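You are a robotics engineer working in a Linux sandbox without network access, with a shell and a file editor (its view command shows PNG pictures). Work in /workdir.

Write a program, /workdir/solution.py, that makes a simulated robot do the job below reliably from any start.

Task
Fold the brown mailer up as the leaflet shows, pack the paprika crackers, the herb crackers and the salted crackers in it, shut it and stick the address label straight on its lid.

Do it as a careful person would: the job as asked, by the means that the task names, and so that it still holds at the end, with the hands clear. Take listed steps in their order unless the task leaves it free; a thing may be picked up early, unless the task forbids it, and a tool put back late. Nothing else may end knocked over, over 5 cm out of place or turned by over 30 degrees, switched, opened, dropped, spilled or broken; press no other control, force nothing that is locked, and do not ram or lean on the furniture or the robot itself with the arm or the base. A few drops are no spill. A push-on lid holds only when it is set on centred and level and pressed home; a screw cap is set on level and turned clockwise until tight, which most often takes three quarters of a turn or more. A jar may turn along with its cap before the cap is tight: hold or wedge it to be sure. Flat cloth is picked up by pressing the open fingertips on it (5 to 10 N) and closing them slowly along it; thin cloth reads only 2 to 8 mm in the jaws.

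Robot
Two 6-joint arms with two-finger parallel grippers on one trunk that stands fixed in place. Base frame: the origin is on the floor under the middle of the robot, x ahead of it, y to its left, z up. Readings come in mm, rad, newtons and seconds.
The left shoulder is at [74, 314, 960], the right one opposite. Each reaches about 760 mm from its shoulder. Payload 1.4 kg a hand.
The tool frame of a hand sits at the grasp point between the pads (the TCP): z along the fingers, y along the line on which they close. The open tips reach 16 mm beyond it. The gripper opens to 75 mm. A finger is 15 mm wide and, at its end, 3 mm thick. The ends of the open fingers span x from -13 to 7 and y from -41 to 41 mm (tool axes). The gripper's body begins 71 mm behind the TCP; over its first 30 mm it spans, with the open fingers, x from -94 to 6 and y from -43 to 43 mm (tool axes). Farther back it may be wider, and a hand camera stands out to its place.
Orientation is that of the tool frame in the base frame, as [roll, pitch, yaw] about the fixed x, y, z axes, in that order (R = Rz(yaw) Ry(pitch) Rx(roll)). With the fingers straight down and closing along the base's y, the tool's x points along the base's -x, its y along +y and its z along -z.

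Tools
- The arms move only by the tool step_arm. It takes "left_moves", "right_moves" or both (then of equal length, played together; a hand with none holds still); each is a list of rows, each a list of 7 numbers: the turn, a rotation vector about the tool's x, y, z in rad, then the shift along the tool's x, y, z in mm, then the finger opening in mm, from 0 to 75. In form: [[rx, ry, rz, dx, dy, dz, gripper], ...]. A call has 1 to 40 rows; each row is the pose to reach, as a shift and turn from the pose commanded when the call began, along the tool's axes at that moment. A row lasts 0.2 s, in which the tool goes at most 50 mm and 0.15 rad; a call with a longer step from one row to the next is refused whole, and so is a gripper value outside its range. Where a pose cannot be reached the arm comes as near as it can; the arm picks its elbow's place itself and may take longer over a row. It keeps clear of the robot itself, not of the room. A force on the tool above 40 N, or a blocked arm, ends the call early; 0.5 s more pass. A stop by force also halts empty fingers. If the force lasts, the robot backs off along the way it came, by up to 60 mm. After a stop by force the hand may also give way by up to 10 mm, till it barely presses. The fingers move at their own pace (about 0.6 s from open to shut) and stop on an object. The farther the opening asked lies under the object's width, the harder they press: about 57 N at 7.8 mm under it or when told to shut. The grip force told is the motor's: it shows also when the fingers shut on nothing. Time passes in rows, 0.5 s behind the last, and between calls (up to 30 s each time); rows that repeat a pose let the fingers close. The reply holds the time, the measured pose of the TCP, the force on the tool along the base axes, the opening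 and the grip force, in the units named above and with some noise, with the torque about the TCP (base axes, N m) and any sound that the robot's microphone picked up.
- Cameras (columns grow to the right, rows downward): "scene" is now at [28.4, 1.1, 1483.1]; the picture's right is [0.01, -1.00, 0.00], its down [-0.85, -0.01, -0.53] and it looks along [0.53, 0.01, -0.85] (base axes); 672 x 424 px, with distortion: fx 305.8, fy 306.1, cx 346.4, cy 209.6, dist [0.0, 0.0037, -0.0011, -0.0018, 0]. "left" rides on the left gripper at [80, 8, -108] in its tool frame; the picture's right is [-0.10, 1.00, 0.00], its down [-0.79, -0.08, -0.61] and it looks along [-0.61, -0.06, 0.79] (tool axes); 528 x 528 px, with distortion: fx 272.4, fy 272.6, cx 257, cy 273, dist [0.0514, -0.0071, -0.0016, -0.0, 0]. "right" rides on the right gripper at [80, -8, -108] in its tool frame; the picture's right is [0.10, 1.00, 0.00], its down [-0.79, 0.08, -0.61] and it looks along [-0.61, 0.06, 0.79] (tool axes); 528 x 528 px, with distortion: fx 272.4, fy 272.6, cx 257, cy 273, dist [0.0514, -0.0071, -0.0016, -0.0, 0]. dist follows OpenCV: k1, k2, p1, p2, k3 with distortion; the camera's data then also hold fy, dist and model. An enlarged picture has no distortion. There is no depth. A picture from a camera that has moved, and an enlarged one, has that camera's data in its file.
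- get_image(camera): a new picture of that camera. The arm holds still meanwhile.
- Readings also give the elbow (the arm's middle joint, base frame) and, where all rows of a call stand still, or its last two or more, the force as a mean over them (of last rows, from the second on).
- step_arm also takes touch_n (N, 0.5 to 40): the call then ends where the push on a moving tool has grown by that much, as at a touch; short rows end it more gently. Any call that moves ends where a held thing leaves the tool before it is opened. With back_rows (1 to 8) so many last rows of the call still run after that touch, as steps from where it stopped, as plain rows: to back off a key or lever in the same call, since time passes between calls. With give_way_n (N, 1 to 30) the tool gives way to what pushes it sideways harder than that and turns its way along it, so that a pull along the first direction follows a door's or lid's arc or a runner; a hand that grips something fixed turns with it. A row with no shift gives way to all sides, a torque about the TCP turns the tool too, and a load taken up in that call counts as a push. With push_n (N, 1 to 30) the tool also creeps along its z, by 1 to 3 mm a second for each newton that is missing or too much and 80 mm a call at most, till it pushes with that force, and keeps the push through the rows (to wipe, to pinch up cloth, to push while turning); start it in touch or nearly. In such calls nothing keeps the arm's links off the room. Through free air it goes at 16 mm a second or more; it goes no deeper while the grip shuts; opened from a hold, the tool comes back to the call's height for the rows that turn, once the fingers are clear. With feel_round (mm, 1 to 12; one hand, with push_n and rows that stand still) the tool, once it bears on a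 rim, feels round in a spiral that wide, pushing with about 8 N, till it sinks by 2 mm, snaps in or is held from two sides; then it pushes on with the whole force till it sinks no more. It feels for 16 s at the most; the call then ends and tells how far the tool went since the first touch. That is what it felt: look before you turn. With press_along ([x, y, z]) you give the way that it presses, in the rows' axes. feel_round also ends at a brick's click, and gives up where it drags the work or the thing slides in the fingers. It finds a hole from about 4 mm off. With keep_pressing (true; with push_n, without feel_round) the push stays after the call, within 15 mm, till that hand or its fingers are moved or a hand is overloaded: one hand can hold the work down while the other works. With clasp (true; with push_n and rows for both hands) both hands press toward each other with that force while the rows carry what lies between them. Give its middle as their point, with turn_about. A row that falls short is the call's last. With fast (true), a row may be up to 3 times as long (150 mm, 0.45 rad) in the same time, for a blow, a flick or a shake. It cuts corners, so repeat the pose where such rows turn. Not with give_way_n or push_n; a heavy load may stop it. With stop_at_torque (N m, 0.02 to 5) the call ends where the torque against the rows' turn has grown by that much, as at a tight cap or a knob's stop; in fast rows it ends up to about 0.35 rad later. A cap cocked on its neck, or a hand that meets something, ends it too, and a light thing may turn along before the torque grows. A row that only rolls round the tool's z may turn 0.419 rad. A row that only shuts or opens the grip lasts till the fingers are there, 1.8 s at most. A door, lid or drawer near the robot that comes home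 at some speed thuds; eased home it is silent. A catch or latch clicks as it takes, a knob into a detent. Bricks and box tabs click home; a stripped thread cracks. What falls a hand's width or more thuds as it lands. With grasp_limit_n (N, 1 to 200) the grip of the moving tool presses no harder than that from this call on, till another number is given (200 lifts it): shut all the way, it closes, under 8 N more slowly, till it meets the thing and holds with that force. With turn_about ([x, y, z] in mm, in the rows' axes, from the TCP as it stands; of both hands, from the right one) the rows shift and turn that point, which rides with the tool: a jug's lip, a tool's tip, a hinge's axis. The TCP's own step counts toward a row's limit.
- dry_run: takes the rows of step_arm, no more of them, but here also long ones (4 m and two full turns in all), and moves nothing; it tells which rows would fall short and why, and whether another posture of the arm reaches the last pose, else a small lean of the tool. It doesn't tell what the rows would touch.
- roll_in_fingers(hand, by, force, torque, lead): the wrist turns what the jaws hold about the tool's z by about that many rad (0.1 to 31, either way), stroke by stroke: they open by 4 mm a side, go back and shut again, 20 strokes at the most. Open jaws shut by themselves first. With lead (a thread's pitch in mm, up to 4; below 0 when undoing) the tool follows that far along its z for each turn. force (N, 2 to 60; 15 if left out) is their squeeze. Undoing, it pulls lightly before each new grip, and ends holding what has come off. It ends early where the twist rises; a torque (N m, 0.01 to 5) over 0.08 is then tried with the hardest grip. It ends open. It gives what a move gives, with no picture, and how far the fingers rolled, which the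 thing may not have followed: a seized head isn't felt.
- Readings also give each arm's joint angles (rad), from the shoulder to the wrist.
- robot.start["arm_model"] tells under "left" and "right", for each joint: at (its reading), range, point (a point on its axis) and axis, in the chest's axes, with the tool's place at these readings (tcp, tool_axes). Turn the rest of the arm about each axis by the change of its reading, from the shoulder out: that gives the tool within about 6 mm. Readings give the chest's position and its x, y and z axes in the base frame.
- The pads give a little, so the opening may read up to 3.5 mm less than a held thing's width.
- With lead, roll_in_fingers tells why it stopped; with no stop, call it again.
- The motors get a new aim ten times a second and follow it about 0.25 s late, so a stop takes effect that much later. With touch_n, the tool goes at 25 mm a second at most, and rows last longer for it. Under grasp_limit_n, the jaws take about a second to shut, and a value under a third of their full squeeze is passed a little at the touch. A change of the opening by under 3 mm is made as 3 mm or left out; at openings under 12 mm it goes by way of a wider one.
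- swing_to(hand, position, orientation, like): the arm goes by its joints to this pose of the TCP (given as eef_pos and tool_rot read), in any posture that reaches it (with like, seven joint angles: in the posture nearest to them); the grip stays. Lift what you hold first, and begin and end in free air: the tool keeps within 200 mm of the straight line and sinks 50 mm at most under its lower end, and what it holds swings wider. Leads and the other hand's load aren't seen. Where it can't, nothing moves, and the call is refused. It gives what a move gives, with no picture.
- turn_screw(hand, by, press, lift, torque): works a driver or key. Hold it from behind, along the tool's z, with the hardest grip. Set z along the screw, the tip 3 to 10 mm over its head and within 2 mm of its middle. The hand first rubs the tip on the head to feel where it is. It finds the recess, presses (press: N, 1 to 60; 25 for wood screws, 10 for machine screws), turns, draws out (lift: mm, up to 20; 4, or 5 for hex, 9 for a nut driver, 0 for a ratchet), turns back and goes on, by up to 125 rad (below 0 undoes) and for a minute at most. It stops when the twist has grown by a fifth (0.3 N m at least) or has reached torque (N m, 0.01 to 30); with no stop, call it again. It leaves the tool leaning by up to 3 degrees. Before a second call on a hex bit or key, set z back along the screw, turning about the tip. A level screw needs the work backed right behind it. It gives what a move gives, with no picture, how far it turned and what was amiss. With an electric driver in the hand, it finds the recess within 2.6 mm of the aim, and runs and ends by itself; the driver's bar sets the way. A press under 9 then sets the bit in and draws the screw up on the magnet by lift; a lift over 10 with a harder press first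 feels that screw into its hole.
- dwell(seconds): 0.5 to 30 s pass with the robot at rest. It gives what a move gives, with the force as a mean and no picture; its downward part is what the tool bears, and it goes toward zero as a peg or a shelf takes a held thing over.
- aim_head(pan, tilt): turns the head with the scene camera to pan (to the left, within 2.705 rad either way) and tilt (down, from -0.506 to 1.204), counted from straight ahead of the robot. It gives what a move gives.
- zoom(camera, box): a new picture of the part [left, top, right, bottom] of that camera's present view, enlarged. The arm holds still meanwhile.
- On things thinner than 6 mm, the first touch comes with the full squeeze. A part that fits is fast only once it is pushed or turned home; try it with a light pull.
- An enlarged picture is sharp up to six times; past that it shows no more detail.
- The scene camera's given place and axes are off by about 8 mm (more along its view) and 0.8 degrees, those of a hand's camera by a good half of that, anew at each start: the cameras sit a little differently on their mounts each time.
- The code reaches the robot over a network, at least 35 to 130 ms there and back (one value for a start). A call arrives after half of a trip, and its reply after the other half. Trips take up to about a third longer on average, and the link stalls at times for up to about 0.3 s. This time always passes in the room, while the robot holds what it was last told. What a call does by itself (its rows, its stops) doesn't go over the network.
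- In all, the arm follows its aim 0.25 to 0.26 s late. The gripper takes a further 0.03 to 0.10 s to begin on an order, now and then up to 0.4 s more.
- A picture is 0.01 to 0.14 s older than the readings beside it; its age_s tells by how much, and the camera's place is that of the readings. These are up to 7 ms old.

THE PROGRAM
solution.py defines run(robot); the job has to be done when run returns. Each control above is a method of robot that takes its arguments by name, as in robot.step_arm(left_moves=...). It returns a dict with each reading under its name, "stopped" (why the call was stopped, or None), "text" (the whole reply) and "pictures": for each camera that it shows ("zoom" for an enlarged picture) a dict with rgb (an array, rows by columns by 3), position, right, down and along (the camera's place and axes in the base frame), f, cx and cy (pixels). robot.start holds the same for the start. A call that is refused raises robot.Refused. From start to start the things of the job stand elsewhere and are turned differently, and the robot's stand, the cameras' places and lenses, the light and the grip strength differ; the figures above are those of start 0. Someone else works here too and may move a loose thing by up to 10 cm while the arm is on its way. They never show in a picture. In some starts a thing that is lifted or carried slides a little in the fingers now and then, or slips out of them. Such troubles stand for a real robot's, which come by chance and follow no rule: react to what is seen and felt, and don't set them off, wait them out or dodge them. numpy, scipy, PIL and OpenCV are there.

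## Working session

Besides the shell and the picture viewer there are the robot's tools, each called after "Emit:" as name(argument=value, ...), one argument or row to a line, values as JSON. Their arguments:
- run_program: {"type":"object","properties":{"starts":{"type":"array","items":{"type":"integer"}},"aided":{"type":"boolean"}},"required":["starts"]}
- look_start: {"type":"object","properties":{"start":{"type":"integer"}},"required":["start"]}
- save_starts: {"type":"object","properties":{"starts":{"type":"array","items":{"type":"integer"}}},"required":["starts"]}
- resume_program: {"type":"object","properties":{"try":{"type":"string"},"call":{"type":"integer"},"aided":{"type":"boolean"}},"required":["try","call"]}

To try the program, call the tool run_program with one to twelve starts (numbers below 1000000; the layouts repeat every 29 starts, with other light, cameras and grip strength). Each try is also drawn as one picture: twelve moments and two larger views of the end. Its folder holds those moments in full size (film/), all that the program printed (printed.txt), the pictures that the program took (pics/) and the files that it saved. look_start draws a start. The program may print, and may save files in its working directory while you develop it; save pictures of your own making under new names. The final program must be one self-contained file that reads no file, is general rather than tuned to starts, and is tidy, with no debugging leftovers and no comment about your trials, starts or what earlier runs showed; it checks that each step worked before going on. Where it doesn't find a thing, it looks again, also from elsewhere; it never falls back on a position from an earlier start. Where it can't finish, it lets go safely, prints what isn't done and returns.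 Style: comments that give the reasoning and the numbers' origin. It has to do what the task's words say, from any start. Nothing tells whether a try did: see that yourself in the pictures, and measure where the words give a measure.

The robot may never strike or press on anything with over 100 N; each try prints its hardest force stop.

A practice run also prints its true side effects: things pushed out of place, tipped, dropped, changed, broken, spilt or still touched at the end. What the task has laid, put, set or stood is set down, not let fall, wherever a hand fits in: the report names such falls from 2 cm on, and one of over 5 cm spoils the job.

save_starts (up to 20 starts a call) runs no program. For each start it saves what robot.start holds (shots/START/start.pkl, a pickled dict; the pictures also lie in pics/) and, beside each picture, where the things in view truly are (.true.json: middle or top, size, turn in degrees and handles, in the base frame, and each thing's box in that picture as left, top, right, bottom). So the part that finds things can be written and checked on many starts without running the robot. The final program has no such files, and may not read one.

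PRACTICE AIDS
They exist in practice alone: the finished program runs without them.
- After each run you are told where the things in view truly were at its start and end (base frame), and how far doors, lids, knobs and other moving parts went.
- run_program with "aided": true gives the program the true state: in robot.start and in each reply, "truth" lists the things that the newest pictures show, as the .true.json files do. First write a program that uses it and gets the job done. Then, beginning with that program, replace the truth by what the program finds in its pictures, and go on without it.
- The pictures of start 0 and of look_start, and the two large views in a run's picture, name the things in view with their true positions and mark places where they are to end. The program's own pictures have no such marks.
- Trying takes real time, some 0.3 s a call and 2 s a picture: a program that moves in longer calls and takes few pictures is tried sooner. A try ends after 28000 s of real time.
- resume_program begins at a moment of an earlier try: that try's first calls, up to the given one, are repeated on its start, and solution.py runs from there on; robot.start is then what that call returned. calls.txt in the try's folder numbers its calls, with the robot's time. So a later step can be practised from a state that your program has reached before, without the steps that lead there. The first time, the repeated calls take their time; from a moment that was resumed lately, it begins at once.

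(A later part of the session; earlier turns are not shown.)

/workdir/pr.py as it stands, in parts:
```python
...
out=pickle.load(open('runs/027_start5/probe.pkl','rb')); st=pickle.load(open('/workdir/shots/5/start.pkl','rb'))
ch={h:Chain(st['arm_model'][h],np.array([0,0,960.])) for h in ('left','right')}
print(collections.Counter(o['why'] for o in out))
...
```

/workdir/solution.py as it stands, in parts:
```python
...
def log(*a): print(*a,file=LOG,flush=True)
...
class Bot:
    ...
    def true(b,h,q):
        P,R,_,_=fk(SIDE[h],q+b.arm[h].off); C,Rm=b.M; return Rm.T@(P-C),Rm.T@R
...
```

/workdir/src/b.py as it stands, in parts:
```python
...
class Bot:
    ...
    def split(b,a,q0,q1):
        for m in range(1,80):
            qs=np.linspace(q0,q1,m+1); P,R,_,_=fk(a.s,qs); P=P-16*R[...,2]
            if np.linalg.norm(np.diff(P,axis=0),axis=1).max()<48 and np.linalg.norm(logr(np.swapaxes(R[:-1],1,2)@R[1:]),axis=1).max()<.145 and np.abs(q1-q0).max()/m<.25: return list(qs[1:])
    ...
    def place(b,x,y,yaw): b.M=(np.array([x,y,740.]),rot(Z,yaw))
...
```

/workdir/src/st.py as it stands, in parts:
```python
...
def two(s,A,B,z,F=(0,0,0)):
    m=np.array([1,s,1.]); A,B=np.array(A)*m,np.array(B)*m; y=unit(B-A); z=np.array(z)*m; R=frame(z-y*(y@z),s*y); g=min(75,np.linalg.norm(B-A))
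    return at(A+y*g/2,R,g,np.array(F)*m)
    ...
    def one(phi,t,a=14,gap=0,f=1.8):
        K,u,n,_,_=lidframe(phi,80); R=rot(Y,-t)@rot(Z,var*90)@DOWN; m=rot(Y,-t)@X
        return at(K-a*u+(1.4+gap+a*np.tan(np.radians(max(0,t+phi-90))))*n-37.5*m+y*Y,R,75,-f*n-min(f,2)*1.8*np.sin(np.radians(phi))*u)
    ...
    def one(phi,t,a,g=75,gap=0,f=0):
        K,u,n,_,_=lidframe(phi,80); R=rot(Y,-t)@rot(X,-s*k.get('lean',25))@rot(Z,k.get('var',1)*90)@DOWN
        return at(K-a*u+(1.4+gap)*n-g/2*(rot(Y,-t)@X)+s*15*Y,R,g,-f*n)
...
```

View /workdir/pics/a.png

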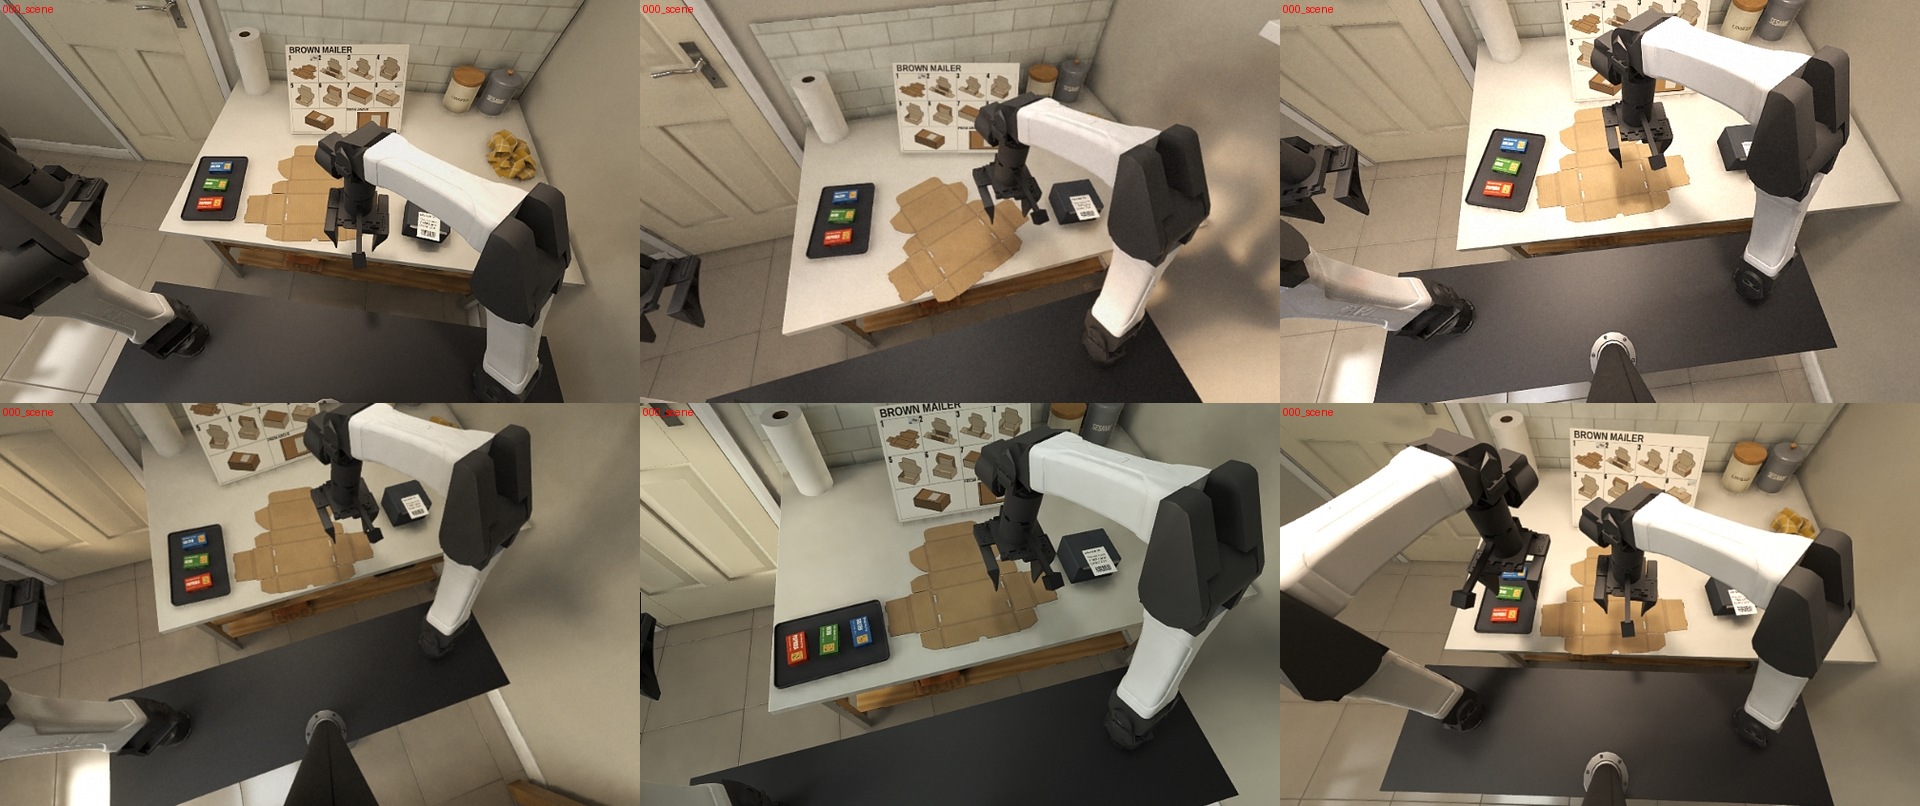

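```bash
mkdir -p /workdir/m && cd /workdir/m && cat > a_geom.py <<'E'
"""Fold the brown mailer, pack the three cracker boxes, shut it and label it.

The arms are soft and their readings are a few degrees off, so the program first
calibrates both arms and all cameras against the flat blank, whose shape it knows.
From then on it follows the mailer by fitting a folding model to enlarged scene
pictures, and gives every move in the mailer's own frame. Creased card springs back
by about half of its furthest fold, so most creases are bent well past their goal.

Units are mm, newtons and degrees; joint angles are in rad.
"""
from collections import namedtuple

import cv2
import numpy as np
from scipy.optimize import least_squares
from scipy.sparse.csgraph import dijkstra
from scipy.spatial.transform import Rotation


class Trouble(Exception):
    """A step did not work out; the hands let go and it may be tried again."""


# ------------------------------------------------------------------ geometry

X, Y, Z = np.eye(3)
SIDE = {'left': 1, 'right': -1}
DOWN = np.diag([-1.0, 1.0, -1.0])  # fingers down, closing along y, camera toward the robot


def other(hand):
    return 'left' if hand == 'right' else 'right'


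def sin(deg):
    return np.sin(np.radians(deg))


def cos(deg):
    return np.cos(np.radians(deg))


def norm(v):
    return np.linalg.norm(v, axis=-1)


def unit(v):
    v = np.asarray(v, float)
    return v / norm(v)[..., None]


def transposed(R):
    return np.swapaxes(R, -1, -2)


def exp_rot(v):
    """Matrices of rotation vectors (rad)."""
    v = np.asarray(v, float)
    return Rotation.from_rotvec(v.reshape(-1, 3)).as_matrix().reshape(v.shape[:-1] + (3, 3))


def log_rot(R):
    """Rotation vectors (rad) of matrices."""
    return Rotation.from_matrix(R.reshape(-1, 3, 3)).as_rotvec().reshape(R.shape[:-1])


def rot(axis, deg):
    return exp_rot(unit(axis) * np.radians(deg)[..., None])


def frame(z, y):
    """Tool axes with the fingers along z, closing as nearly along y as they can."""
    z = unit(z)
    x = unit(np.cross(y, z))
    return np.stack([x, np.cross(z, x), z], -1)


# A block is an obstacle: its middle, its axes and its half sizes.
Block = namedtuple('Block', 'centre axes half')


def block_gap(points, block):
    """Signed distance from points to a block."""
    d = np.abs((points - block.centre) @ block.axes) - block.half
    return norm(np.maximum(d, 0)) + np.minimum(d.max(-1), 0)


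# ------------------------------------------------------------------ the arms

# Link sizes and joint ranges are those of robot.start["arm_model"]. The joints are
# counted alike on both sides: yaw, shoulder, elbow, wrist pitch, wrist yaw, roll.
# The program's own tool point is the middle between the fingertips, 16 mm past the TCP.
TIP = 16.0
UPPER_ARM, FOREARM, WRIST, HAND = 264.0, np.array([245.0, 0, 60]), 74.0, np.array([44.0, 0, 166.3 + TIP])
AHEAD = np.array([[0, 0, 1.0], [0, 1, 0], [-1, 0, 0]])
LOWEST = np.array([-2.5, -1.54, -1.535, -1.536, -1.536, -2.06])
HIGHEST = np.array([2.5, 2.06, 1.48, 1.536, 1.536, 2.06])
TRUNK = Block(np.array([0, 0, 500.0]), np.eye(3), np.array([162, 400, 360.0]))  # the arms refuse to enter it


def shoulder(side):
    return np.array([60, 300.0 * side, 960])


def forward(side, q):
    """Fingertip point, tool axes, and a point and an axis of each joint."""
    q = np.asarray(q, float)
    R0 = exp_rot(Z * q[..., 0:1])
    R1 = R0 @ exp_rot(Y * q[..., 1:2])
    R2 = R1 @ exp_rot(Y * q[..., 2:3])
    R3 = R2 @ exp_rot(Y * q[..., 3:4])
    R = R3 @ exp_rot(Z * q[..., 4:5]) @ exp_rot(X * q[..., 5:6]) @ AHEAD
    p1 = shoulder(side) + 20 * R0[..., 0]
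    p2 = p1 + UPPER_ARM * R1[..., 2]
    p3 = p2 + R2 @ FOREARM
    p4 = p3 + WRIST * R3[..., 0]
    points = np.stack([p1 - 20 * R0[..., 0], p1, p2, p3, p4, p4], -2)
    axes = np.stack([R0[..., 2], R0[..., 1], R0[..., 1], R0[..., 1], R3[..., 2], R[..., 2]], -2)
    return p4 + R @ HAND, R, points, axes


def inverse(side, P, R):
    """Joint angles for a fingertip pose, and how far (rad) they stay from the nearest limit."""
    W = P - R @ HAND - shoulder(side)
    yaw = np.arctan2(W[..., 1], W[..., 0])
    L = exp_rot(-Z * yaw[..., None]) @ R
    pitch = (np.arctan2(-L[..., 2, 2], L[..., 0, 2]) + 1.8) % (2 * np.pi) - 1.8
    swing = np.arcsin(np.clip(L[..., 1, 2], -1, 1))
    T = exp_rot(-Z * swing[..., None]) @ exp_rot(-Y * pitch[..., None]) @ L
    out = np.hypot(W[..., 0], W[..., 1]) - 20 - WRIST * np.cos(pitch)
    up = W[..., 2] + WRIST * np.sin(pitch)
    fore = norm(FOREARM)
    stretch = (out ** 2 + up ** 2 - UPPER_ARM ** 2 - fore ** 2) / (2 * UPPER_ARM * fore)
    bend = np.arccos(np.clip(stretch, -1, 1))
    lift = np.arctan2(out, up) - np.arctan2(fore * np.sin(bend), UPPER_ARM + fore * np.cos(bend))
    elbow = bend - np.arctan2(FOREARM[0], FOREARM[2])
    q = np.stack([yaw, lift, elbow, pitch - lift - elbow, swing, np.arctan2(T[..., 2, 1], T[..., 1, 1])], -1)
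    room = np.minimum(q - LOWEST, HIGHEST - q).min(-1)
    return q, np.minimum(room, np.minimum(bend - 0.3, (0.98 - stretch) * 5))  # a straight elbow is a limit too


def robot_joints(side, q):
    """The seven angles by which the robot itself names this posture."""
    return [-side * q[0], q[1], 0.0, q[2] + np.pi / 2, q[3], np.pi / 2 + side * q[4], -side * q[5]]


def weight_torque(side, q):
    """Torque (N m) of the arm's own weight on each joint, from rough link masses."""
    P, R, points, axes = forward(side, q)
    middles = np.concatenate([(points[..., 1:4, :] + points[..., 2:5, :]) / 2, points[..., 4:5, :],
                              (P + R @ [-44, 0, -101])[..., None, :]], -2)
    borne = np.triu(np.ones((6, 5)), -1) * [1.5, 1.0, 0.45, 0.4, 0.7]
    lever = borne @ middles - borne.sum(1)[:, None] * points
    return (np.cross(lever, -9.81e-3 * Z) * axes).sum(-1)


# The hand as points and balls (x, y, z, radius) from the fingertips, measured in the scene
# camera's pictures. A finger is a wedge that widens toward -x; its y counts from the pad.
FINGER = np.array([(7, 0, z, 0) for z in np.linspace(0, -71, 6)]
                  + [(-6, 0, 0, 0), (-25, 0, -24, 0), (-47, 0, -46, 0), (-68, 0, -64, 0), (-94, 0, -73, 0),
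                     (7, 3, 0, 0), (-6, 3, 0, 0), (7, 4.5, -15, 0), (-15, 4.5, -12, 0), (7, 6.5, -30, 0),
                     (-30, 6.5, -30, 0), (7, 15, -51, 0), (-52, 15, -51, 0)]
                  + [(x, 25, -72, 0) for x in np.linspace(7, -94, 5)], float)
PALM = np.array([(x, y, -95, 9) for x in (-86, -65, -44, -23, -2) for y in (-37, -12, 12, 37)]
                + [(-44, 0, z, 30) for z in (-126, -151, -176, -201)]
                + [(x, 0, -136, 8) for x in (0, 20, 40, 60)] + [(80, 0, -128, 14)], float)
RADII = np.r_[np.zeros(2 * len(FINGER)), PALM[:, 3], 33, 33, 34, 34, [40] * 5]
FEW = np.r_[0, 5, 10, 20, 23, len(FINGER) + np.array([0, 5, 10, 20, 23]), 2 * len(FINGER):len(RADII)]
NEAR_TIP = np.r_[np.tile(norm(FINGER[:, :3]) < 35, 2), np.zeros(len(RADII) - 2 * len(FINGER), bool)]


def arm_balls(side, q, opening):
    """Middles of the balls (see RADII) that make up fingers, palm, wrist and forearm."""
    P, R, points, axes = forward(side, q)
    finger = FINGER[:, :3] + Y * opening / 2
    hand = P[..., None, :] + np.vstack([finger, finger * [1, -1, 1], PALM[:, :3]]) @ transposed(R)
    elbow, bend, wrist = (points[..., k, :] for k in (2, 3, 4))
    arm = ([wrist + axes[..., 4, :] * k for k in (47, 70)] + [bend, (bend + wrist) / 2]
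           + [bend + (elbow - bend) * k for k in (0.12, 0.3, 0.5, 0.7, 1)])
    return np.concatenate([hand, np.stack(arm, -2)], -2)


def hand_gap(P, R, opening, points):
    """Rough distance from a hand to the nearest of some points; each part is cut out by planes."""
    local = ((points - P[..., None, :]) @ R).astype(np.float32)
    x, y, z = local[..., 0], np.abs(local[..., 1]), local[..., 2]
    out = y - opening / 2
    parts = [(-out, z, -46 - z, x - 7, (-x - 6) * 0.746 + z * 0.665, (out - 3) * 0.98 + z * 0.2),  # finger's end
             (-out, z + 46, -87 - z, x - 7, -x - 95, (-x - 47) * 0.5 + (z + 46) * 0.867, out - 25,
              (out - 13) * 0.9 + (z + 46) * 0.43),  # finger's root
             (x - 7, -x - 95, y - 46, z + 87, -104 - z),  # rail
             (np.hypot(x + 44, y) - 30, z + 104, -215 - z),  # motor
             (np.abs(x - 80) - 15, y - 22, np.abs(z + 124) - 16),  # camera
             (x - 70, -x - 15, y - 9, np.abs(z + 136) - 8)]  # its stem
    return np.min([np.maximum.reduce(part) for part in parts], 0).min(-1)


E
cat > b_mailer.py <<'E'
# ------------------------------------------------------------------ the mailer

# The mailer's frame: origin on the table under the middle of the base, x toward the lid,
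# y to the left. All sizes were measured in pictures of the flat blank.
CARD = 2.8  # thickness; the creases lie in the card's middle plane
WALL_X, SIDE_Y, LID_X, TUCK_X = 56.5, 98.2, 114.5, 223.7  # where the main creases run on the blank

# A panel hangs on its parent by a crease through `crease`, and lies in direction `away` from it.
Panel = namedtuple('Panel', 'parent crease away outline')


def rectangle(x0, x1, y0, y1):
    return [(x0, y0), (x1, y0), (x1, y1), (x0, y1)]


def with_mirror(half):
    return half + [(x, -y) for x, y in half[::-1] if y]


def make_panels():
    panels = {
        'base': Panel(None, None, None, rectangle(-WALL_X, WALL_X, -SIDE_Y, SIDE_Y)),
        'front': Panel('base', (-WALL_X, 0), (-1, 0), with_mirror(
            [(-WALL_X, 95.5), (-114, 95.5), (-114, 10.5), (-108.6, 9), (-104.9, 5.2), (-103.5, 0)])),
        'back': Panel('base', (WALL_X, 0), (1, 0), rectangle(WALL_X, LID_X, -95.5, 95.5)),
        'lid': Panel('back', (LID_X, 0), (1, 0), rectangle(LID_X, TUCK_X, -87.7, 87.7)),
        'tuck': Panel('lid', (TUCK_X, 0), (1, 0), with_mirror(
            [(TUCK_X, -82.2), (254.5, -82.2), (262.5, -80.6), (269.3, -76), (273.9, -69.2), (275.5, -61)]))}
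    ear = [(59.3, 94.8), (112, 94.8), (110.3, 123.4), (96.3, 147.7), (62.8, 147.7), (59.3, 144.5)]
    inner = [(-53.5, 163), (53.5, 163), (50.8, 219.6), (40.5, 219.6), (38.5, 222.5), (20, 222.5), (18, 219.6),
             (-18, 219.6), (-20, 222.5), (-38.5, 222.5), (-40.5, 219.6), (-50.8, 219.6)]
    wing = [(117, 86), (217.2, 86), (200.3, 136.1), (163.5, 136.1), (147.8, 126.4), (131.3, 113.3), (123.5, 105),
            (117, 96)]
    for hand, s in SIDE.items():
        for name, parent, crease, outline, flip in (
                ('front ear', 'front', 94.8, ear, -1), ('back ear', 'back', 94.8, ear, 1),
                ('outer', 'base', SIDE_Y, rectangle(-58, 58, SIDE_Y, 156.3), 1),
                ('top', hand + ' outer', 156.3, rectangle(-54, 54, 156.3, 163), 1),
                ('inner', hand + ' top', 163, inner, 1), ('wing', 'lid', 86, wing, 1)):
            panels[f'{hand} {name}'] = Panel(parent, (0, s * crease), (0, s),
                                             [(flip * x, s * y) for x, y in outline][::flip * s])
    return panels


PANELS = make_panels()  # outlines run anticlockwise
BLANK = np.array(with_mirror([
    (-103.5, 0), (-104.9, 5.2), (-108.6, 9), (-114, 10.5), (-114, 95.5), (-112, 96), (-110.3, 123.4),
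    (-96.3, 147.7), (-62.8, 147.7), (-59.3, 144.5), (-58, 144.5), (-58, 157.3), (-53.5, 157.3), (-50.8, 219.6),
    (-40.5, 219.6), (-38.5, 222.5), (-20, 222.5), (-18, 219.6), (18, 219.6), (20, 222.5), (38.5, 222.5),
    (40.5, 219.6), (50.8, 219.6), (53.5, 157.3), (58, 157.3), (58, 144.5), (59.3, 144.5), (62.8, 147.7),
    (96.3, 147.7), (110.3, 123.4), (112, 96), (117, 96), (119.5, 99), (123.5, 105), (131.3, 113.3),
    (147.8, 126.4), (163.5, 136.1), (200.3, 136.1), (217.2, 87.7), (223.7, 87.7), (223.7, 82.2), (254.5, 82.2),
    (262.5, 80.6), (269.3, 76), (273.9, 69.2), (275.5, 61)]))[::-1]


def folded(angles):
    """For each panel the turn and shift that take its flat points (x, y, 0) to the mailer's frame."""
    poses = {'base': (np.eye(3), CARD / 2 * Z)}
    for name, panel in PANELS.items():
        if panel.parent:
            R, t = poses[panel.parent]
            crease = np.array([*panel.crease, 0.0])
            turn = rot([panel.away[1], -panel.away[0], 0], angles.get(name, 0.0))
            poses[name] = R @ turn, t + (R @ (crease - turn @ crease)[..., None])[..., 0]
    return poses


def edge_points(outline, step):
    """Points along the longer edges of an outline, clear of its corners, with their outward normals."""
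    points, normals = [], []
    outline = np.asarray(outline, float)
    for a, b in zip(outline, np.roll(outline, -1, 0)):
        length = norm(b - a)
        if length >= 7:
            count, along = max(1, int((length - 4) / step)), (b - a) / length
            points += [[*(a + along * (2 + (length - 4) * (k + 0.5) / count)), 0] for k in range(count)]
            normals += [[along[1], -along[0], 0]] * count
    return np.array(points), np.array(normals)


def cover(outline):
    """Points on and in an outline, dense enough that no finger passes between them."""
    outline = np.array(outline, np.float32)
    low, high = outline.min(0), outline.max(0)
    rim = [np.linspace(a, b, int(norm(b - a) / 7) + 1, endpoint=False)
           for a, b in zip(outline, np.roll(outline, -1, 0))]
    inside = [(x, y) for x in np.arange(low[0] + 7, high[0] - 3, 14) for y in np.arange(low[1] + 7, high[1] - 3, 14)
              if cv2.pointPolygonTest(outline, (float(x), float(y)), False) > 0]
    return np.pad(np.vstack(rim + inside), ((0, 0), (0, 1)))


COVER = {name: cover(panel.outline) for name, panel in PANELS.items()}


def card_points(angles, skip=()):
    return np.vstack([COVER[name] @ R.T + t for name, (R, t) in folded(angles).items() if name not in skip])


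E
cat > c_motion.py <<'E'
# ------------------------------------------------------------------ moving

# A waypoint: fingertip point, tool axes, opening, and the force (N) and moment (N m) that
# the hand is to put on the card, all in the mailer's frame. None keeps what was before.
At = namedtuple('At', 'P R opening load')
# One row of a move: the joints to command, the true joints they lead to, the opening,
# on which side of its friction each joint sits (-1 to 1), and the load.
Row = namedtuple('Row', 'command q opening drag load')

# Friction stops each joint this far short of its command, and the motors act as springs
# (N m per rad); both come from comparing commands with readings.
FRICTION = np.radians([0.16, 0.7, 0.43, 0.24, 0.33, 0.27])
STIFFNESS = np.array([80.0, 80, 80, 10, 10, 10])
NO_LOAD = np.zeros(6)


def at(P=None, R=None, opening=None, force=(0, 0, 0), moment=(0, 0, 0)):
    return At(None if P is None else np.asarray(P, float), R, opening, np.r_[force, moment].astype(float))


def loaded(way, force=(0, 0, 0), moment=(0, 0, 0)):
    return at(*way[:3], force, moment)


def turned(way, R, about):
    return way._replace(P=about + R @ (way.P - about), R=R @ way.R)


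def shifted(way, by):
    return way._replace(P=way.P + by)


def drawn_back(way, by, opening=None):
    return at(way.P - by * way.R[:, 2], way.R, way.opening if opening is None else opening)


def pressing(P, newtons):
    """Bear down on P in small steps; a sudden load would trip the force stop."""
    return [at(P, force=-f * Z) for f in np.linspace(0, newtons, int(newtons / 2.5) + 2)]


def read_joints(side, P, R):
    return inverse(side, np.asarray(P) + TIP * R[:, 2], R)[0]


def park_joints(side):
    """High and wide: out of the scene camera's view of the table."""
    return inverse(side, np.array([250, side * 390, 1000.0]), rot(Y, -15) @ DOWN)[0]


def tcp_poses(side, q):
    P, R, _, _ = forward(side, q)
    return P - TIP * R[..., 2], R


def joint_steps(side, q0, q1):
    """Joint angles from q0 to q1 in as few rows as step_arm's limits (50 mm, 0.15 rad) allow."""
    count = 1
    while True:
        q = np.linspace(q0, q1, count + 1)
        P, R = tcp_poses(side, q)
        over = max(norm(np.diff(P, axis=0)).max() / 48, norm(log_rot(transposed(R[:-1]) @ R[1:])).max() / 0.145,
                   np.abs(q[1] - q[0]).max() / 0.25)
        if over <= 1:
            return q[1:]
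        count = max(count + 1, int(count * over))


class Arm:
    def __init__(self, side):
        self.side = side
        self.offset, self.sag = np.zeros(6), np.zeros(6)  # found by calibration
        self.friction = FRICTION
        self.row = None  # the last row played
        self.lost = False  # a stop has reset the robot's command, so it is known only roughly
        self.holds = None  # the name of the panel that this hand holds or presses

    def error(self, q):
        """True joint angles less those read."""
        return self.offset + self.sag * weight_torque(self.side, q)

    def rest_at(self, command, opening):
        self.row = Row(command, command + self.error(command), opening, np.zeros(6), NO_LOAD)

    def rows_to(self, last, q, opening, drag, load=NO_LOAD, wrench=NO_LOAD):
        """Rows that end truly at q; the command leads by friction and by the wrench's deflection."""
        P, _, points, axes = forward(self.side, q)
        torque = np.cross(axes, P - points) @ wrench[:3] / 1000 + axes @ wrench[3:]
        lead = self.friction * drag + torque / STIFFNESS - self.error(q)
        command = np.clip(q + lead, LOWEST + 0.005, HIGHEST - 0.005)
        return [Row(c, q, opening, drag, load) for c in joint_steps(self.side, last.command, command)]

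    def joints_for(self, P, R):
        """Inverse kinematics that, at a joint's limit, keeps the point and gives up a little of the turn."""
        q, room = inverse(self.side, P, R)
        if room < 0.07:
            def miss(joints):
                there, axes, _, _ = forward(self.side, joints)
                return np.r_[there - P, 30 * log_rot(axes @ R.T)]
            low, high = LOWEST + [0, 0, 0.5, 0, 0, 0] + 0.06, HIGHEST - 0.06
            fit = least_squares(miss, np.clip(q, low + 1e-3, high - 1e-3), bounds=(low, high), max_nfev=15)
            if norm(fit.fun[:3]) > 4 or norm(fit.fun[3:]) > 30 * np.radians(14):
                raise Trouble('a pose is out of reach')
            q = fit.x
        return q


class Hands:
    """Both arms, moved in the frame of the mailer, and the room that they have to keep clear of."""

    def __init__(self, robot):
        self.robot, self.reply = robot, robot.start
        self.arms = {hand: Arm(side) for hand, side in SIDE.items()}
        for hand, arm in self.arms.items():
            arm.rest_at(self.reading(hand), self.width(hand))
        self.table_z, self.edge_x = TABLE_Z, 0.0
        self.things = {}  # obstacles, as blocks
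        self.angles = dict.fromkeys(list(PANELS)[1:], 0.0)
        self.place = np.zeros(3)  # x, y and turn of the mailer
        self.heard = ''

    @property
    def origin(self):
        return np.array([*self.place[:2], self.table_z])

    @property
    def axes(self):
        return rot(Z, self.place[2])

    def reading(self, hand):
        R = Rotation.from_euler('xyz', self.reply[hand + '_tool_rot']).as_matrix()
        return read_joints(SIDE[hand], self.reply[hand + '_eef_pos'], R)

    def width(self, hand):
        return self.reply[hand + '_grip_width']

    def aim(self, hand):
        """The waypoint that the hand was last sent to, without its load."""
        row = self.arms[hand].row
        P, R, _, _ = forward(SIDE[hand], row.q)
        return at(self.axes.T @ (P - self.origin), self.axes.T @ R, row.opening)

    def joints_for(self, hand, way):
        return self.arms[hand].joints_for(self.origin + self.axes @ way.P, self.axes @ way.R)

    def rows_along(self, hand, ways, step, turn):
        arm = self.arms[hand]
        rows, last = [arm.row], self.aim(hand)._replace(load=arm.row.load)
        for way in ways:
            way = At(*(old if new is None else new for old, new in zip(last, way)))
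            twist = log_rot(last.R.T @ way.R)
            count = int(np.ceil(max(1, norm(way.P - last.P) / step, norm(twist) / turn,
                                    norm(way.load[:3] - last.load[:3]) / 5)))
            for k in np.arange(1, count + 1) / count:
                q = self.joints_for(hand, at(last.P + k * (way.P - last.P), last.R @ exp_rot(k * twist)))
                drag = np.clip(rows[-1].drag + (q - rows[-1].q) / np.radians(0.08), -1, 1)
                load = last.load + k * (way.load - last.load)
                rows += arm.rows_to(rows[-1], q, way.opening, drag, load, (load.reshape(2, 3) @ self.axes.T).ravel())
            last = way
        return rows[1:]

    def go(self, ways, step=35, turn=0.11, **options):
        """Straight lines through each hand's waypoints, at most `step` mm and `turn` rad a row."""
        self.play({hand: self.rows_along(hand, way, step, turn) for hand, way in ways.items()}, **options)

    def play(self, rows, **options):
        count = max(len(r) for r in rows.values())
        rows = {hand: r + r[-1:] * (count - len(r)) for hand, r in rows.items()}
        for start in range(0, count, 40):
            part = {hand: r[start:start + 40] for hand, r in rows.items()}
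            for _ in range(4):
                part = self.send(part, options)
                if not part:
                    break
            else:
                raise Trouble('the move keeps being stopped')

    def send(self, rows, options):
        """One call of step_arm; returns the rows still to play if a harmless stop cut it short."""
        moves = {}
        for hand, part in rows.items():
            P, R = tcp_poses(SIDE[hand], np.array([row.command for row in [self.arms[hand].row] + part]))
            moves[hand + '_moves'] = np.c_[log_rot(R[0].T @ R[1:]), (P[1:] - P[0]) @ R[0],
                                           np.clip([row.opening for row in part], 0, 75)].tolist()
        began = self.reply['time']
        try:
            self.reply = self.robot.step_arm(**moves, **options)
        except self.robot.Refused as refusal:
            raise Trouble(f'a move was refused: {refusal}')
        self.heard += ' '.join(line for line in self.reply['text'].split('\n') if line.startswith('heard'))
        stop = self.reply['stopped']
        if not stop:
            for hand, part in rows.items():
                self.arms[hand].row = part[-1]
                if any(key.startswith(hand + ' hand out of reach') for key in self.reply):
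                    self.arms[hand].rest_at(self.reading(hand), part[-1].opening)
                    self.arms[hand].lost = True
            return None
        # Any stop resets both hands' commands to where they are. Find the row it came in.
        miss = sum(norm(np.array([row.q for row in part]) - self.true_joints(hand)) for hand, part in rows.items())
        done = int(np.argmin(miss[:max(1, int((self.reply['time'] - began) / 0.2))]))
        for hand, arm in self.arms.items():
            was = rows[hand][done] if hand in rows else arm.row
            arm.rest_at(self.reading(hand), was.opening)
            arm.lost = True
            rows[hand] = rows[hand][done:] if hand in rows else [was] * (len(miss) - done)
        if 'left the tool' not in stop:  # card sliding between open fingers is taken for a lost load
            raise Trouble(f'the arm was stopped: {stop}')
        for hand, arm in self.arms.items():
            lead_in = joint_steps(arm.side, arm.row.command, rows[hand][0].command)
            rows[hand] = [rows[hand][0]._replace(command=c) for c in lead_in] + rows[hand][1:]
        count = min(40, max(len(r) for r in rows.values()))
        return {hand: (r + r[-1:] * count)[:count] for hand, r in rows.items()}

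    def true_joints(self, hand):
        q = self.reading(hand)
        return q + self.arms[hand].error(q)

    def swing(self, hand, command):
        """An absolute move; after it the robot's command is known exactly again."""
        arm = self.arms[hand]
        P, R = tcp_poses(arm.side, command)
        self.reply = self.robot.swing_to(hand=hand, position=P.tolist(), like=robot_joints(arm.side, command),
                                         orientation=Rotation.from_matrix(R).as_euler('xyz').tolist())
        arm.rest_at(command, arm.row.opening)
        arm.lost = False

    def room_gap(self, balls, table=True):
        """Least distance from arm balls to trunk, things and table (which the fingertips may touch)."""
        gaps = [block_gap(balls, block) for block in [TRUNK, *self.things.values()]]
        if table:
            top = Block(np.array([self.edge_x + 400, 0, self.table_z - 40]), np.eye(3), np.array([400, 900, 43]))
            gaps.append(np.where(NEAR_TIP, 99, block_gap(balls, top)))
        return (np.min(gaps, 0) - RADII).min(-1)

    def clearance(self, hand, q, opening, card):
        """Least distance from an arm in postures q to the room, the other arm and points of the card."""
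        balls = arm_balls(SIDE[hand], q, opening)
        row = self.arms[other(hand)].row
        P, R, _, _ = forward(SIDE[hand], q)
        card = card @ self.axes.T + self.origin
        forearm = (norm(balls[..., -9:, None, :] - card[::5]).min(-1) - RADII[-9:]).min(-1)
        return np.min([self.room_gap(balls), arms_gap(balls, arm_balls(-SIDE[hand], row.q, row.opening)),
                       hand_gap(P, R, opening, card), forearm], 0)

    def find_way(self, hand, goal, opening):
        """Postures that lead to the goal: straight if that is clear, else over a few nearby ones."""
        side, start, card = SIDE[hand], self.arms[hand].row.q, card_points(self.angles)
        along = np.linspace(0, 1, 14)[:, None]
        direct = self.clearance(hand, start + along * (goal - start), opening, card)
        if direct[1:-1].min() >= min(25, direct[0], direct[-1]) and direct[3:-3].min() > 15:
            return [goal]
        nodes = [start, goal, park_joints(side)]
        for q in (start, goal):
            P, R, _, _ = forward(side, q)
            near = [50 * Z, -60 * R[:, 2], 120 * Z - 30 * R[:, 2], 60 * Z + 70 * side * Y, 90 * Z - 70 * X,
                    200 * Z - 60 * X]
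            joints, room = inverse(side, P + np.array(near), R)
            nodes += list(joints[room > 0.07])
        nodes = np.array(nodes)
        cost = np.zeros((len(nodes), len(nodes)))
        for i, j in zip(*np.triu_indices(len(nodes), 1)):
            q = nodes[i] + along * (nodes[j] - nodes[i])
            gap = self.clearance(hand, q, opening, card[::2])
            length = norm(np.diff(forward(side, q)[0], axis=0)).sum() + 60 * np.abs(nodes[j] - nodes[i]).max()
            cost[i, j] = 20 + length * (1 + np.mean(np.maximum(0, 25 - gap) ** 2) / 15 + 50 * (gap[1:-1].min() < 3))
        onward = dijkstra(cost, directed=False, indices=1, return_predecessors=True)[1]
        way = [onward[0]]
        while way[-1] != 1:
            way.append(onward[way[-1]])
        return nodes[way]

    def transit_rows(self, hand, way):
        arm = self.arms[hand]
        goal = park_joints(arm.side) if way is None else self.joints_for(hand, way)
        opening = arm.row.opening if way is None or way.opening is None else way.opening
        rows = [arm.row]
        postures = self.find_way(hand, goal, max(opening, arm.row.opening))
        for k, q in enumerate(postures):
            rows += arm.rows_to(rows[-1], q, opening if k >= len(postures) - 2 else arm.row.opening,
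                                np.sign(q - rows[-1].q))
        return rows[1:]

    def move(self, hand, way=None):
        """Bring a hand through free air to a waypoint, or with none to its parking place."""
        arm = self.arms[hand]
        self.play({hand: self.transit_rows(hand, way)})
        if arm.lost:
            try:
                self.swing(hand, arm.row.command)
            except self.robot.Refused:
                pass  # the next transit tries again

    def park(self):
        for hand, arm in self.arms.items():
            if arm.lost or np.abs(arm.row.q - park_joints(arm.side)).max() > 0.1:
                self.move(hand)


def arms_gap(one, two):
    """Distance between two arms, less 10 mm for the corners that their balls leave out."""
    gaps = norm(one[..., FEW, None, :] - two[..., None, FEW, :]) - RADII[FEW, None] - RADII[FEW]
    return gaps.min((-1, -2)) - 10


E
cd /workdir; python3 - <<'E'
src=open('m/a_geom.py').read()+open('m/b_mailer.py').read()+'TABLE_Z=740.\n'+open('m/c_motion.py').read()
exec(src)
old={}; exec(open('src/k.py').read()+open('src/box.py').read()+open('src/vis0.py').read(),old)
q=np.array([.3,.5,.2,.6,.4,-.5]); print(np.abs(forward(1,q)[0]-old['fk'](1,q)[0]).max(), inverse(1,*forward(1,q)[:2]), np.abs(arm_balls(1,q,20)-old['body'](1,q,20)[0]).max(), weight_torque(1,q))
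for k,p in PANELS.items(): print(k, cv2.contourArea(np.array(p.outline,np.float32),True),end='; ')
print(cv2.contourArea(BLANK.astype(np.float32),True), len(card_points({})))
E
```

```text
0.0 (array([ 0.3,  0.5,  0.2,  0.6,  0.4, -0.5]), np.float64(0.9360000000000003)) 0.8874958600399623 [ 0.   9.   4.9  0.4 -0.2 -0. ]
base 22193.199310302734; front 10817.3800066185; back 11078.0; lid 19153.678798217792; tuck 8307.040017089806; left front ear 2546.509882965067; left back ear 2546.509882965067; left outer 6739.6007080078125; left top 723.5996704101562; left inner 6022.280343170161; left wing 3810.795318298333; right front ear 2546.509882965067; right back ear 2546.509882965067; right outer 6739.6007080078125; right top 723.5996704101562; right inner 6022.280343170161; right wing 3810.795318298333; 116159.28078863135 1446
```

```bash
cd /workdir/m && cat > d_vision.py <<'E'
# ------------------------------------------------------------------ pictures

TABLE_Z = 740.0  # a usual worktop; calibration refines it


class View:
    """A picture with its camera's place P and axes R (right, down, along)."""

    def __init__(self, picture):
        self.rgb = picture['rgb']
        self.P = np.array(picture['position'], float)
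        self.R = Rotation.from_matrix(np.stack([picture[k] for k in ('right', 'down', 'along')], 1)).as_matrix()
        self.focal = np.array([picture['f'], picture.get('fy', picture['f'])])
        self.middle = np.array([picture['cx'], picture['cy']])
        self.dist = picture.get('dist')
        self.size = np.array(self.rgb.shape[1::-1])

    def project(self, points, P=None, R=None):
        d = (points - (self.P if P is None else P)) @ (self.R if R is None else R)
        depth = np.maximum(d[..., 2], 1e-3)
        x, y = d[..., 0] / depth, d[..., 1] / depth
        if self.dist is not None:
            k1, k2, p1, p2, k3 = self.dist
            r2 = np.minimum(x * x + y * y, 3)  # the polynomial means nothing outside the picture
            gain = 1 + k1 * r2 + k2 * r2 ** 2 + k3 * r2 ** 3
            x, y = (x * gain + 2 * p1 * x * y + p2 * (r2 + 2 * x * x),
                    y * gain + p1 * (r2 + 2 * y * y) + 2 * p2 * x * y)
        return np.stack([x, y], -1) * self.focal + self.middle

    def sees(self, pixels, margin=3):
        return ((pixels >= margin) & (pixels < self.size - margin)).all(-1)

    def logs(self, blur=0.7):
        """Logarithms of the colours: their differences do not depend on how bright the light is."""
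        return np.log(cv2.GaussianBlur(self.rgb.astype(np.float32), (0, 0), blur) + 4)


def sample(image, pixels):
    """An image read at a 2-d array of pixel positions; NaN outside it."""
    pixels = np.clip(pixels, -1e4, 1e4).astype(np.float32)
    return cv2.remap(image, pixels[..., 0], pixels[..., 1], cv2.INTER_LINEAR, borderValue=(np.nan,) * 3)


E
cat > e_calib.py <<'E'
# ------------------------------------------------------------------ calibration

RIM, RIM_NORMAL = edge_points(BLANK, 6)


def leaning(toward, tilt, spin):
    """Fingers down, spun about the vertical, the hand then leant over toward an azimuth."""
    return rot(Z, toward) @ rot(Y, tilt) @ rot(Z, spin - toward) @ DOWN


LEANS = leaning(*np.array([(toward, tilt, spin) for tilt in (0, 20, 35, 45, 55)
                           for toward in (range(-180, 180, 20) if tilt else [0])
                           for spin in range(-180, 180, 20)], float).T)


def viewpoints(hands, hand, view, mount, count):
    """Postures, as unlike each other as can be, from which the hand's camera sees much of the blank."""
    side = SIDE[hand]
    spots = np.array([(x, y, z) for x in (-40, 40, 120) for y in (-90, 0, 90) for z in (75, 125)], float)
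    P = np.repeat(spots @ hands.axes.T + hands.origin, len(LEANS[::7]), 0)
    R = np.tile(LEANS[::7], (len(spots), 1, 1))
    q, room = inverse(side, P, R)
    q, P, R = q[room > 0.25], P[room > 0.25], R[room > 0.25]
    eye = P + R @ mount[0]
    pixels = view.project(RIM[::3] @ hands.axes.T + hands.origin, eye[:, None], R @ mount[1])
    seen = (view.sees(pixels) & (pixels[..., 1] < 0.7 * view.size[1])).mean(1)  # the fingers fill the lower part
    q = q[(seen > 0.45) & (eye[:, 2] > hands.table_z + 140)]
    q = q[hands.clearance(hand, q, 75, card_points({})[::6]) > 40]  # 40 mm: the arm is not calibrated yet
    if len(q) < count:
        raise Trouble('the blank cannot be viewed from enough sides')
    weight = np.array([2, 2, 2, 1.5, 1.5, 1])  # the big joints have less range to show themselves in
    chosen = [np.argmax(norm((q - q.mean(0)) * weight))]
    while len(chosen) < count:
        chosen.append(np.argmax(norm((q[:, None] - q[chosen]) * weight).min(1)))
    tour = [hands.arms[hand].row.q]
    while chosen:
        tour.append(q[chosen.pop(np.argmin(np.abs(q[chosen] - tour[-1]).max(1)))])
    return tour[1:]


def camera_mount(reply, hand):
    """Place and axes of a hand's camera from the fingertips, as the robot states them."""
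    view = View(reply['pictures'][hand])
    R = Rotation.from_euler('xyz', reply[hand + '_tool_rot']).as_matrix()
    return R.T @ (view.P - reply[hand + '_eef_pos']) - TIP * Z, R.T @ view.R


E
cat > /workdir/m/x_collect.py <<'E'
import pickle
def run(robot):
    b=Hands(robot); out=[]; truth={}
    def keep(tag,r,**k):
        for t in r.get('truth',[]): truth[t['name']]=t
        out.append(dict(tag=tag,reply=r,last={k:v for k,v in b.reply.items() if k not in('pictures','truth')},rows={h:tuple(a.row) for h,a in b.arms.items()},**k)); return r
    keep('start',robot.start)
    robot.aim_head(pan=0,tilt=1.03)
    for h in sorted(SIDE,key=lambda h:-SIDE[h]*b.reply[h+'_eef_pos'][1]): b.swing(h,park_joints(SIDE[h]))
    v=View(keep('scene',robot.get_image(camera='scene'))['pictures']['scene'])
    def zoom(tag,pts):
        u=v.project(np.array(pts,float)); lo,hi=u.min(0),u.max(0); c=(lo+hi)/2; w=max(hi[0]-lo[0],(hi[1]-lo[1])*672/424,112)/2; half=np.array([w,w*424/672])
        c=np.clip(c,half,v.size-half); keep(tag,robot.zoom(camera='scene',box=np.r_[c-half,c+half].tolist()))
    m=truth['brown mailer']; b.place=np.array([*m['centre'][:2],m['yaw']+90.]); b.edge_x=230
    rng=np.random.default_rng(int(m['centre'][0])); b.place+=rng.normal(size=3)*[8,8,.5]
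    blank=RIM*1.12@b.axes.T+b.origin; zoom('blank',blank)
    cube=np.array([(x,y,0) for x in(-1,1) for y in (-1,1)])
    zoom('label',truth['address label']['centre']+cube*90)
    zoom('crackers',np.vstack([t['centre']+cube*90 for k,t in truth.items() if 'crackers' in k]))
    f=truth['label feeder']; b.things['feeder']=Block(np.array(f['centre']),rot(Z,f['yaw']),np.array([70,80,45.]))
    b.things['leaflet']=Block(b.origin+[420,0,150],np.eye(3),np.array([100,600,200.]))
    for h in SIDE:
        mount=camera_mount(robot.start,h)
        for q in viewpoints(b,h,View(robot.start['pictures'][h]),mount,11):
            P,R,_,_=forward(SIDE[h],q); rows=b.transit_rows(h,at(b.axes.T@(P-b.origin),b.axes.T@R,75)); b.play({h:rows+rows[-1:]})
            keep(h,robot.get_image(camera=h))
        b.move(h)
    zoom('blank2',blank)
    pickle.dump(dict(out=out,truth=truth),open('cal.pkl','wb')); print(b.reply['time'])
E
cd /workdir; cat m/a_geom.py m/b_mailer.py m/c_motion.py m/d_vision.py m/e_calib.py m/x_collect.py > solution.py
cat > t1.py <<'E'
import pickle,json,glob,time
exec(open('solution.py').read()); np.set_printoptions(precision=0,suppress=True,linewidth=170)
for s in range(15):
    st=pickle.load(open(f'shots/{s}/start.pkl','rb')); T={t['name']:t for f in glob.glob(f'shots/{s}/pics/*.true.json') for t in json.load(open(f))['things']}
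    class R: start=st
    b=Hands(R); m=T['brown mailer']; b.place=np.array([*m['centre'][:2],m['yaw']+90.]); b.edge_x=230; t0=time.time(); o=[]
    if 'label feeder' in T: f=T['label feeder']; b.things['feeder']=Block(np.array(f['centre']),rot(Z,f['yaw']),np.array([70,80,45.]))
    b.things['leaflet']=Block(b.origin+[420,0,150],np.eye(3),np.array([100,600,200.]))
    for h in SIDE: b.arms[h].rest_at(park_joints(SIDE[h]),75)
    for h in SIDE:
        Q=viewpoints(b,h,View(st['pictures'][h]),camera_mount(st,h),11); n=0
        for q in Q:
            P,R_,_,_=forward(SIDE[h],q); rows=b.transit_rows(h,at(b.axes.T@(P-b.origin),b.axes.T@R_,75)); n+=len(rows); b.arms[h].row=rows[-1]
        b.arms[h].rest_at(park_joints(SIDE[h]),75); o+=[n,np.degrees(np.std(Q,0))]
    print(s,*o,round(time.time()-t0,1))
print(np.degrees(park_joints(1)))
E
python3 t1.py
```

```text
0 104 [17. 16. 32. 30. 33. 71.] 91 [16. 17. 30. 29. 38. 76.] 0.5
1 97 [19. 18. 33. 29. 37. 76.] 133 [22. 21. 34. 27. 39. 79.] 0.5
2 105 [20. 23. 36. 33. 37. 79.] 97 [14. 14. 26. 29. 34. 76.] 0.4
3 93 [17. 16. 32. 30. 34. 72.] 95 [18. 21. 35. 31. 35. 76.] 0.4
4 98 [17. 20. 37. 37. 29. 78.] 93 [17. 15. 32. 32. 35. 77.] 0.6
5 108 [14. 12. 26. 29. 32. 69.] 80 [21. 22. 35. 31. 33. 73.] 0.5
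6 110 [19. 18. 37. 39. 31. 76.] 97 [14. 11. 25. 26. 34. 84.] 0.5
7 104 [19. 19. 34. 34. 34. 67.] 98 [23. 20. 36. 31. 39. 80.] 1.5
8 93 [21. 18. 33. 29. 34. 75.] 99 [20. 21. 36. 34. 34. 79.] 0.5
9 96 [17. 18. 35. 36. 30. 73.] 110 [15. 20. 34. 30. 37. 83.] 0.5
10 100 [20. 21. 34. 32. 33. 65.] 99 [18. 26. 38. 32. 35. 75.] 1.2
11 107 [19. 21. 34. 31. 35. 79.] 97 [21. 21. 36. 32. 39. 71.] 0.5
12 104 [19. 18. 30. 32. 34. 71.] 91 [20. 18. 34. 29. 37. 77.] 0.5
13 105 [17. 14. 28. 28. 37. 68.] 94 [22. 20. 36. 35. 34. 76.] 0.5
14 106 [21. 23. 38. 34. 37. 77.] 92 [12. 13. 26. 27. 30. 76.] 0.4
[ 26. -17.  20.  74.  -6.  25.]
```

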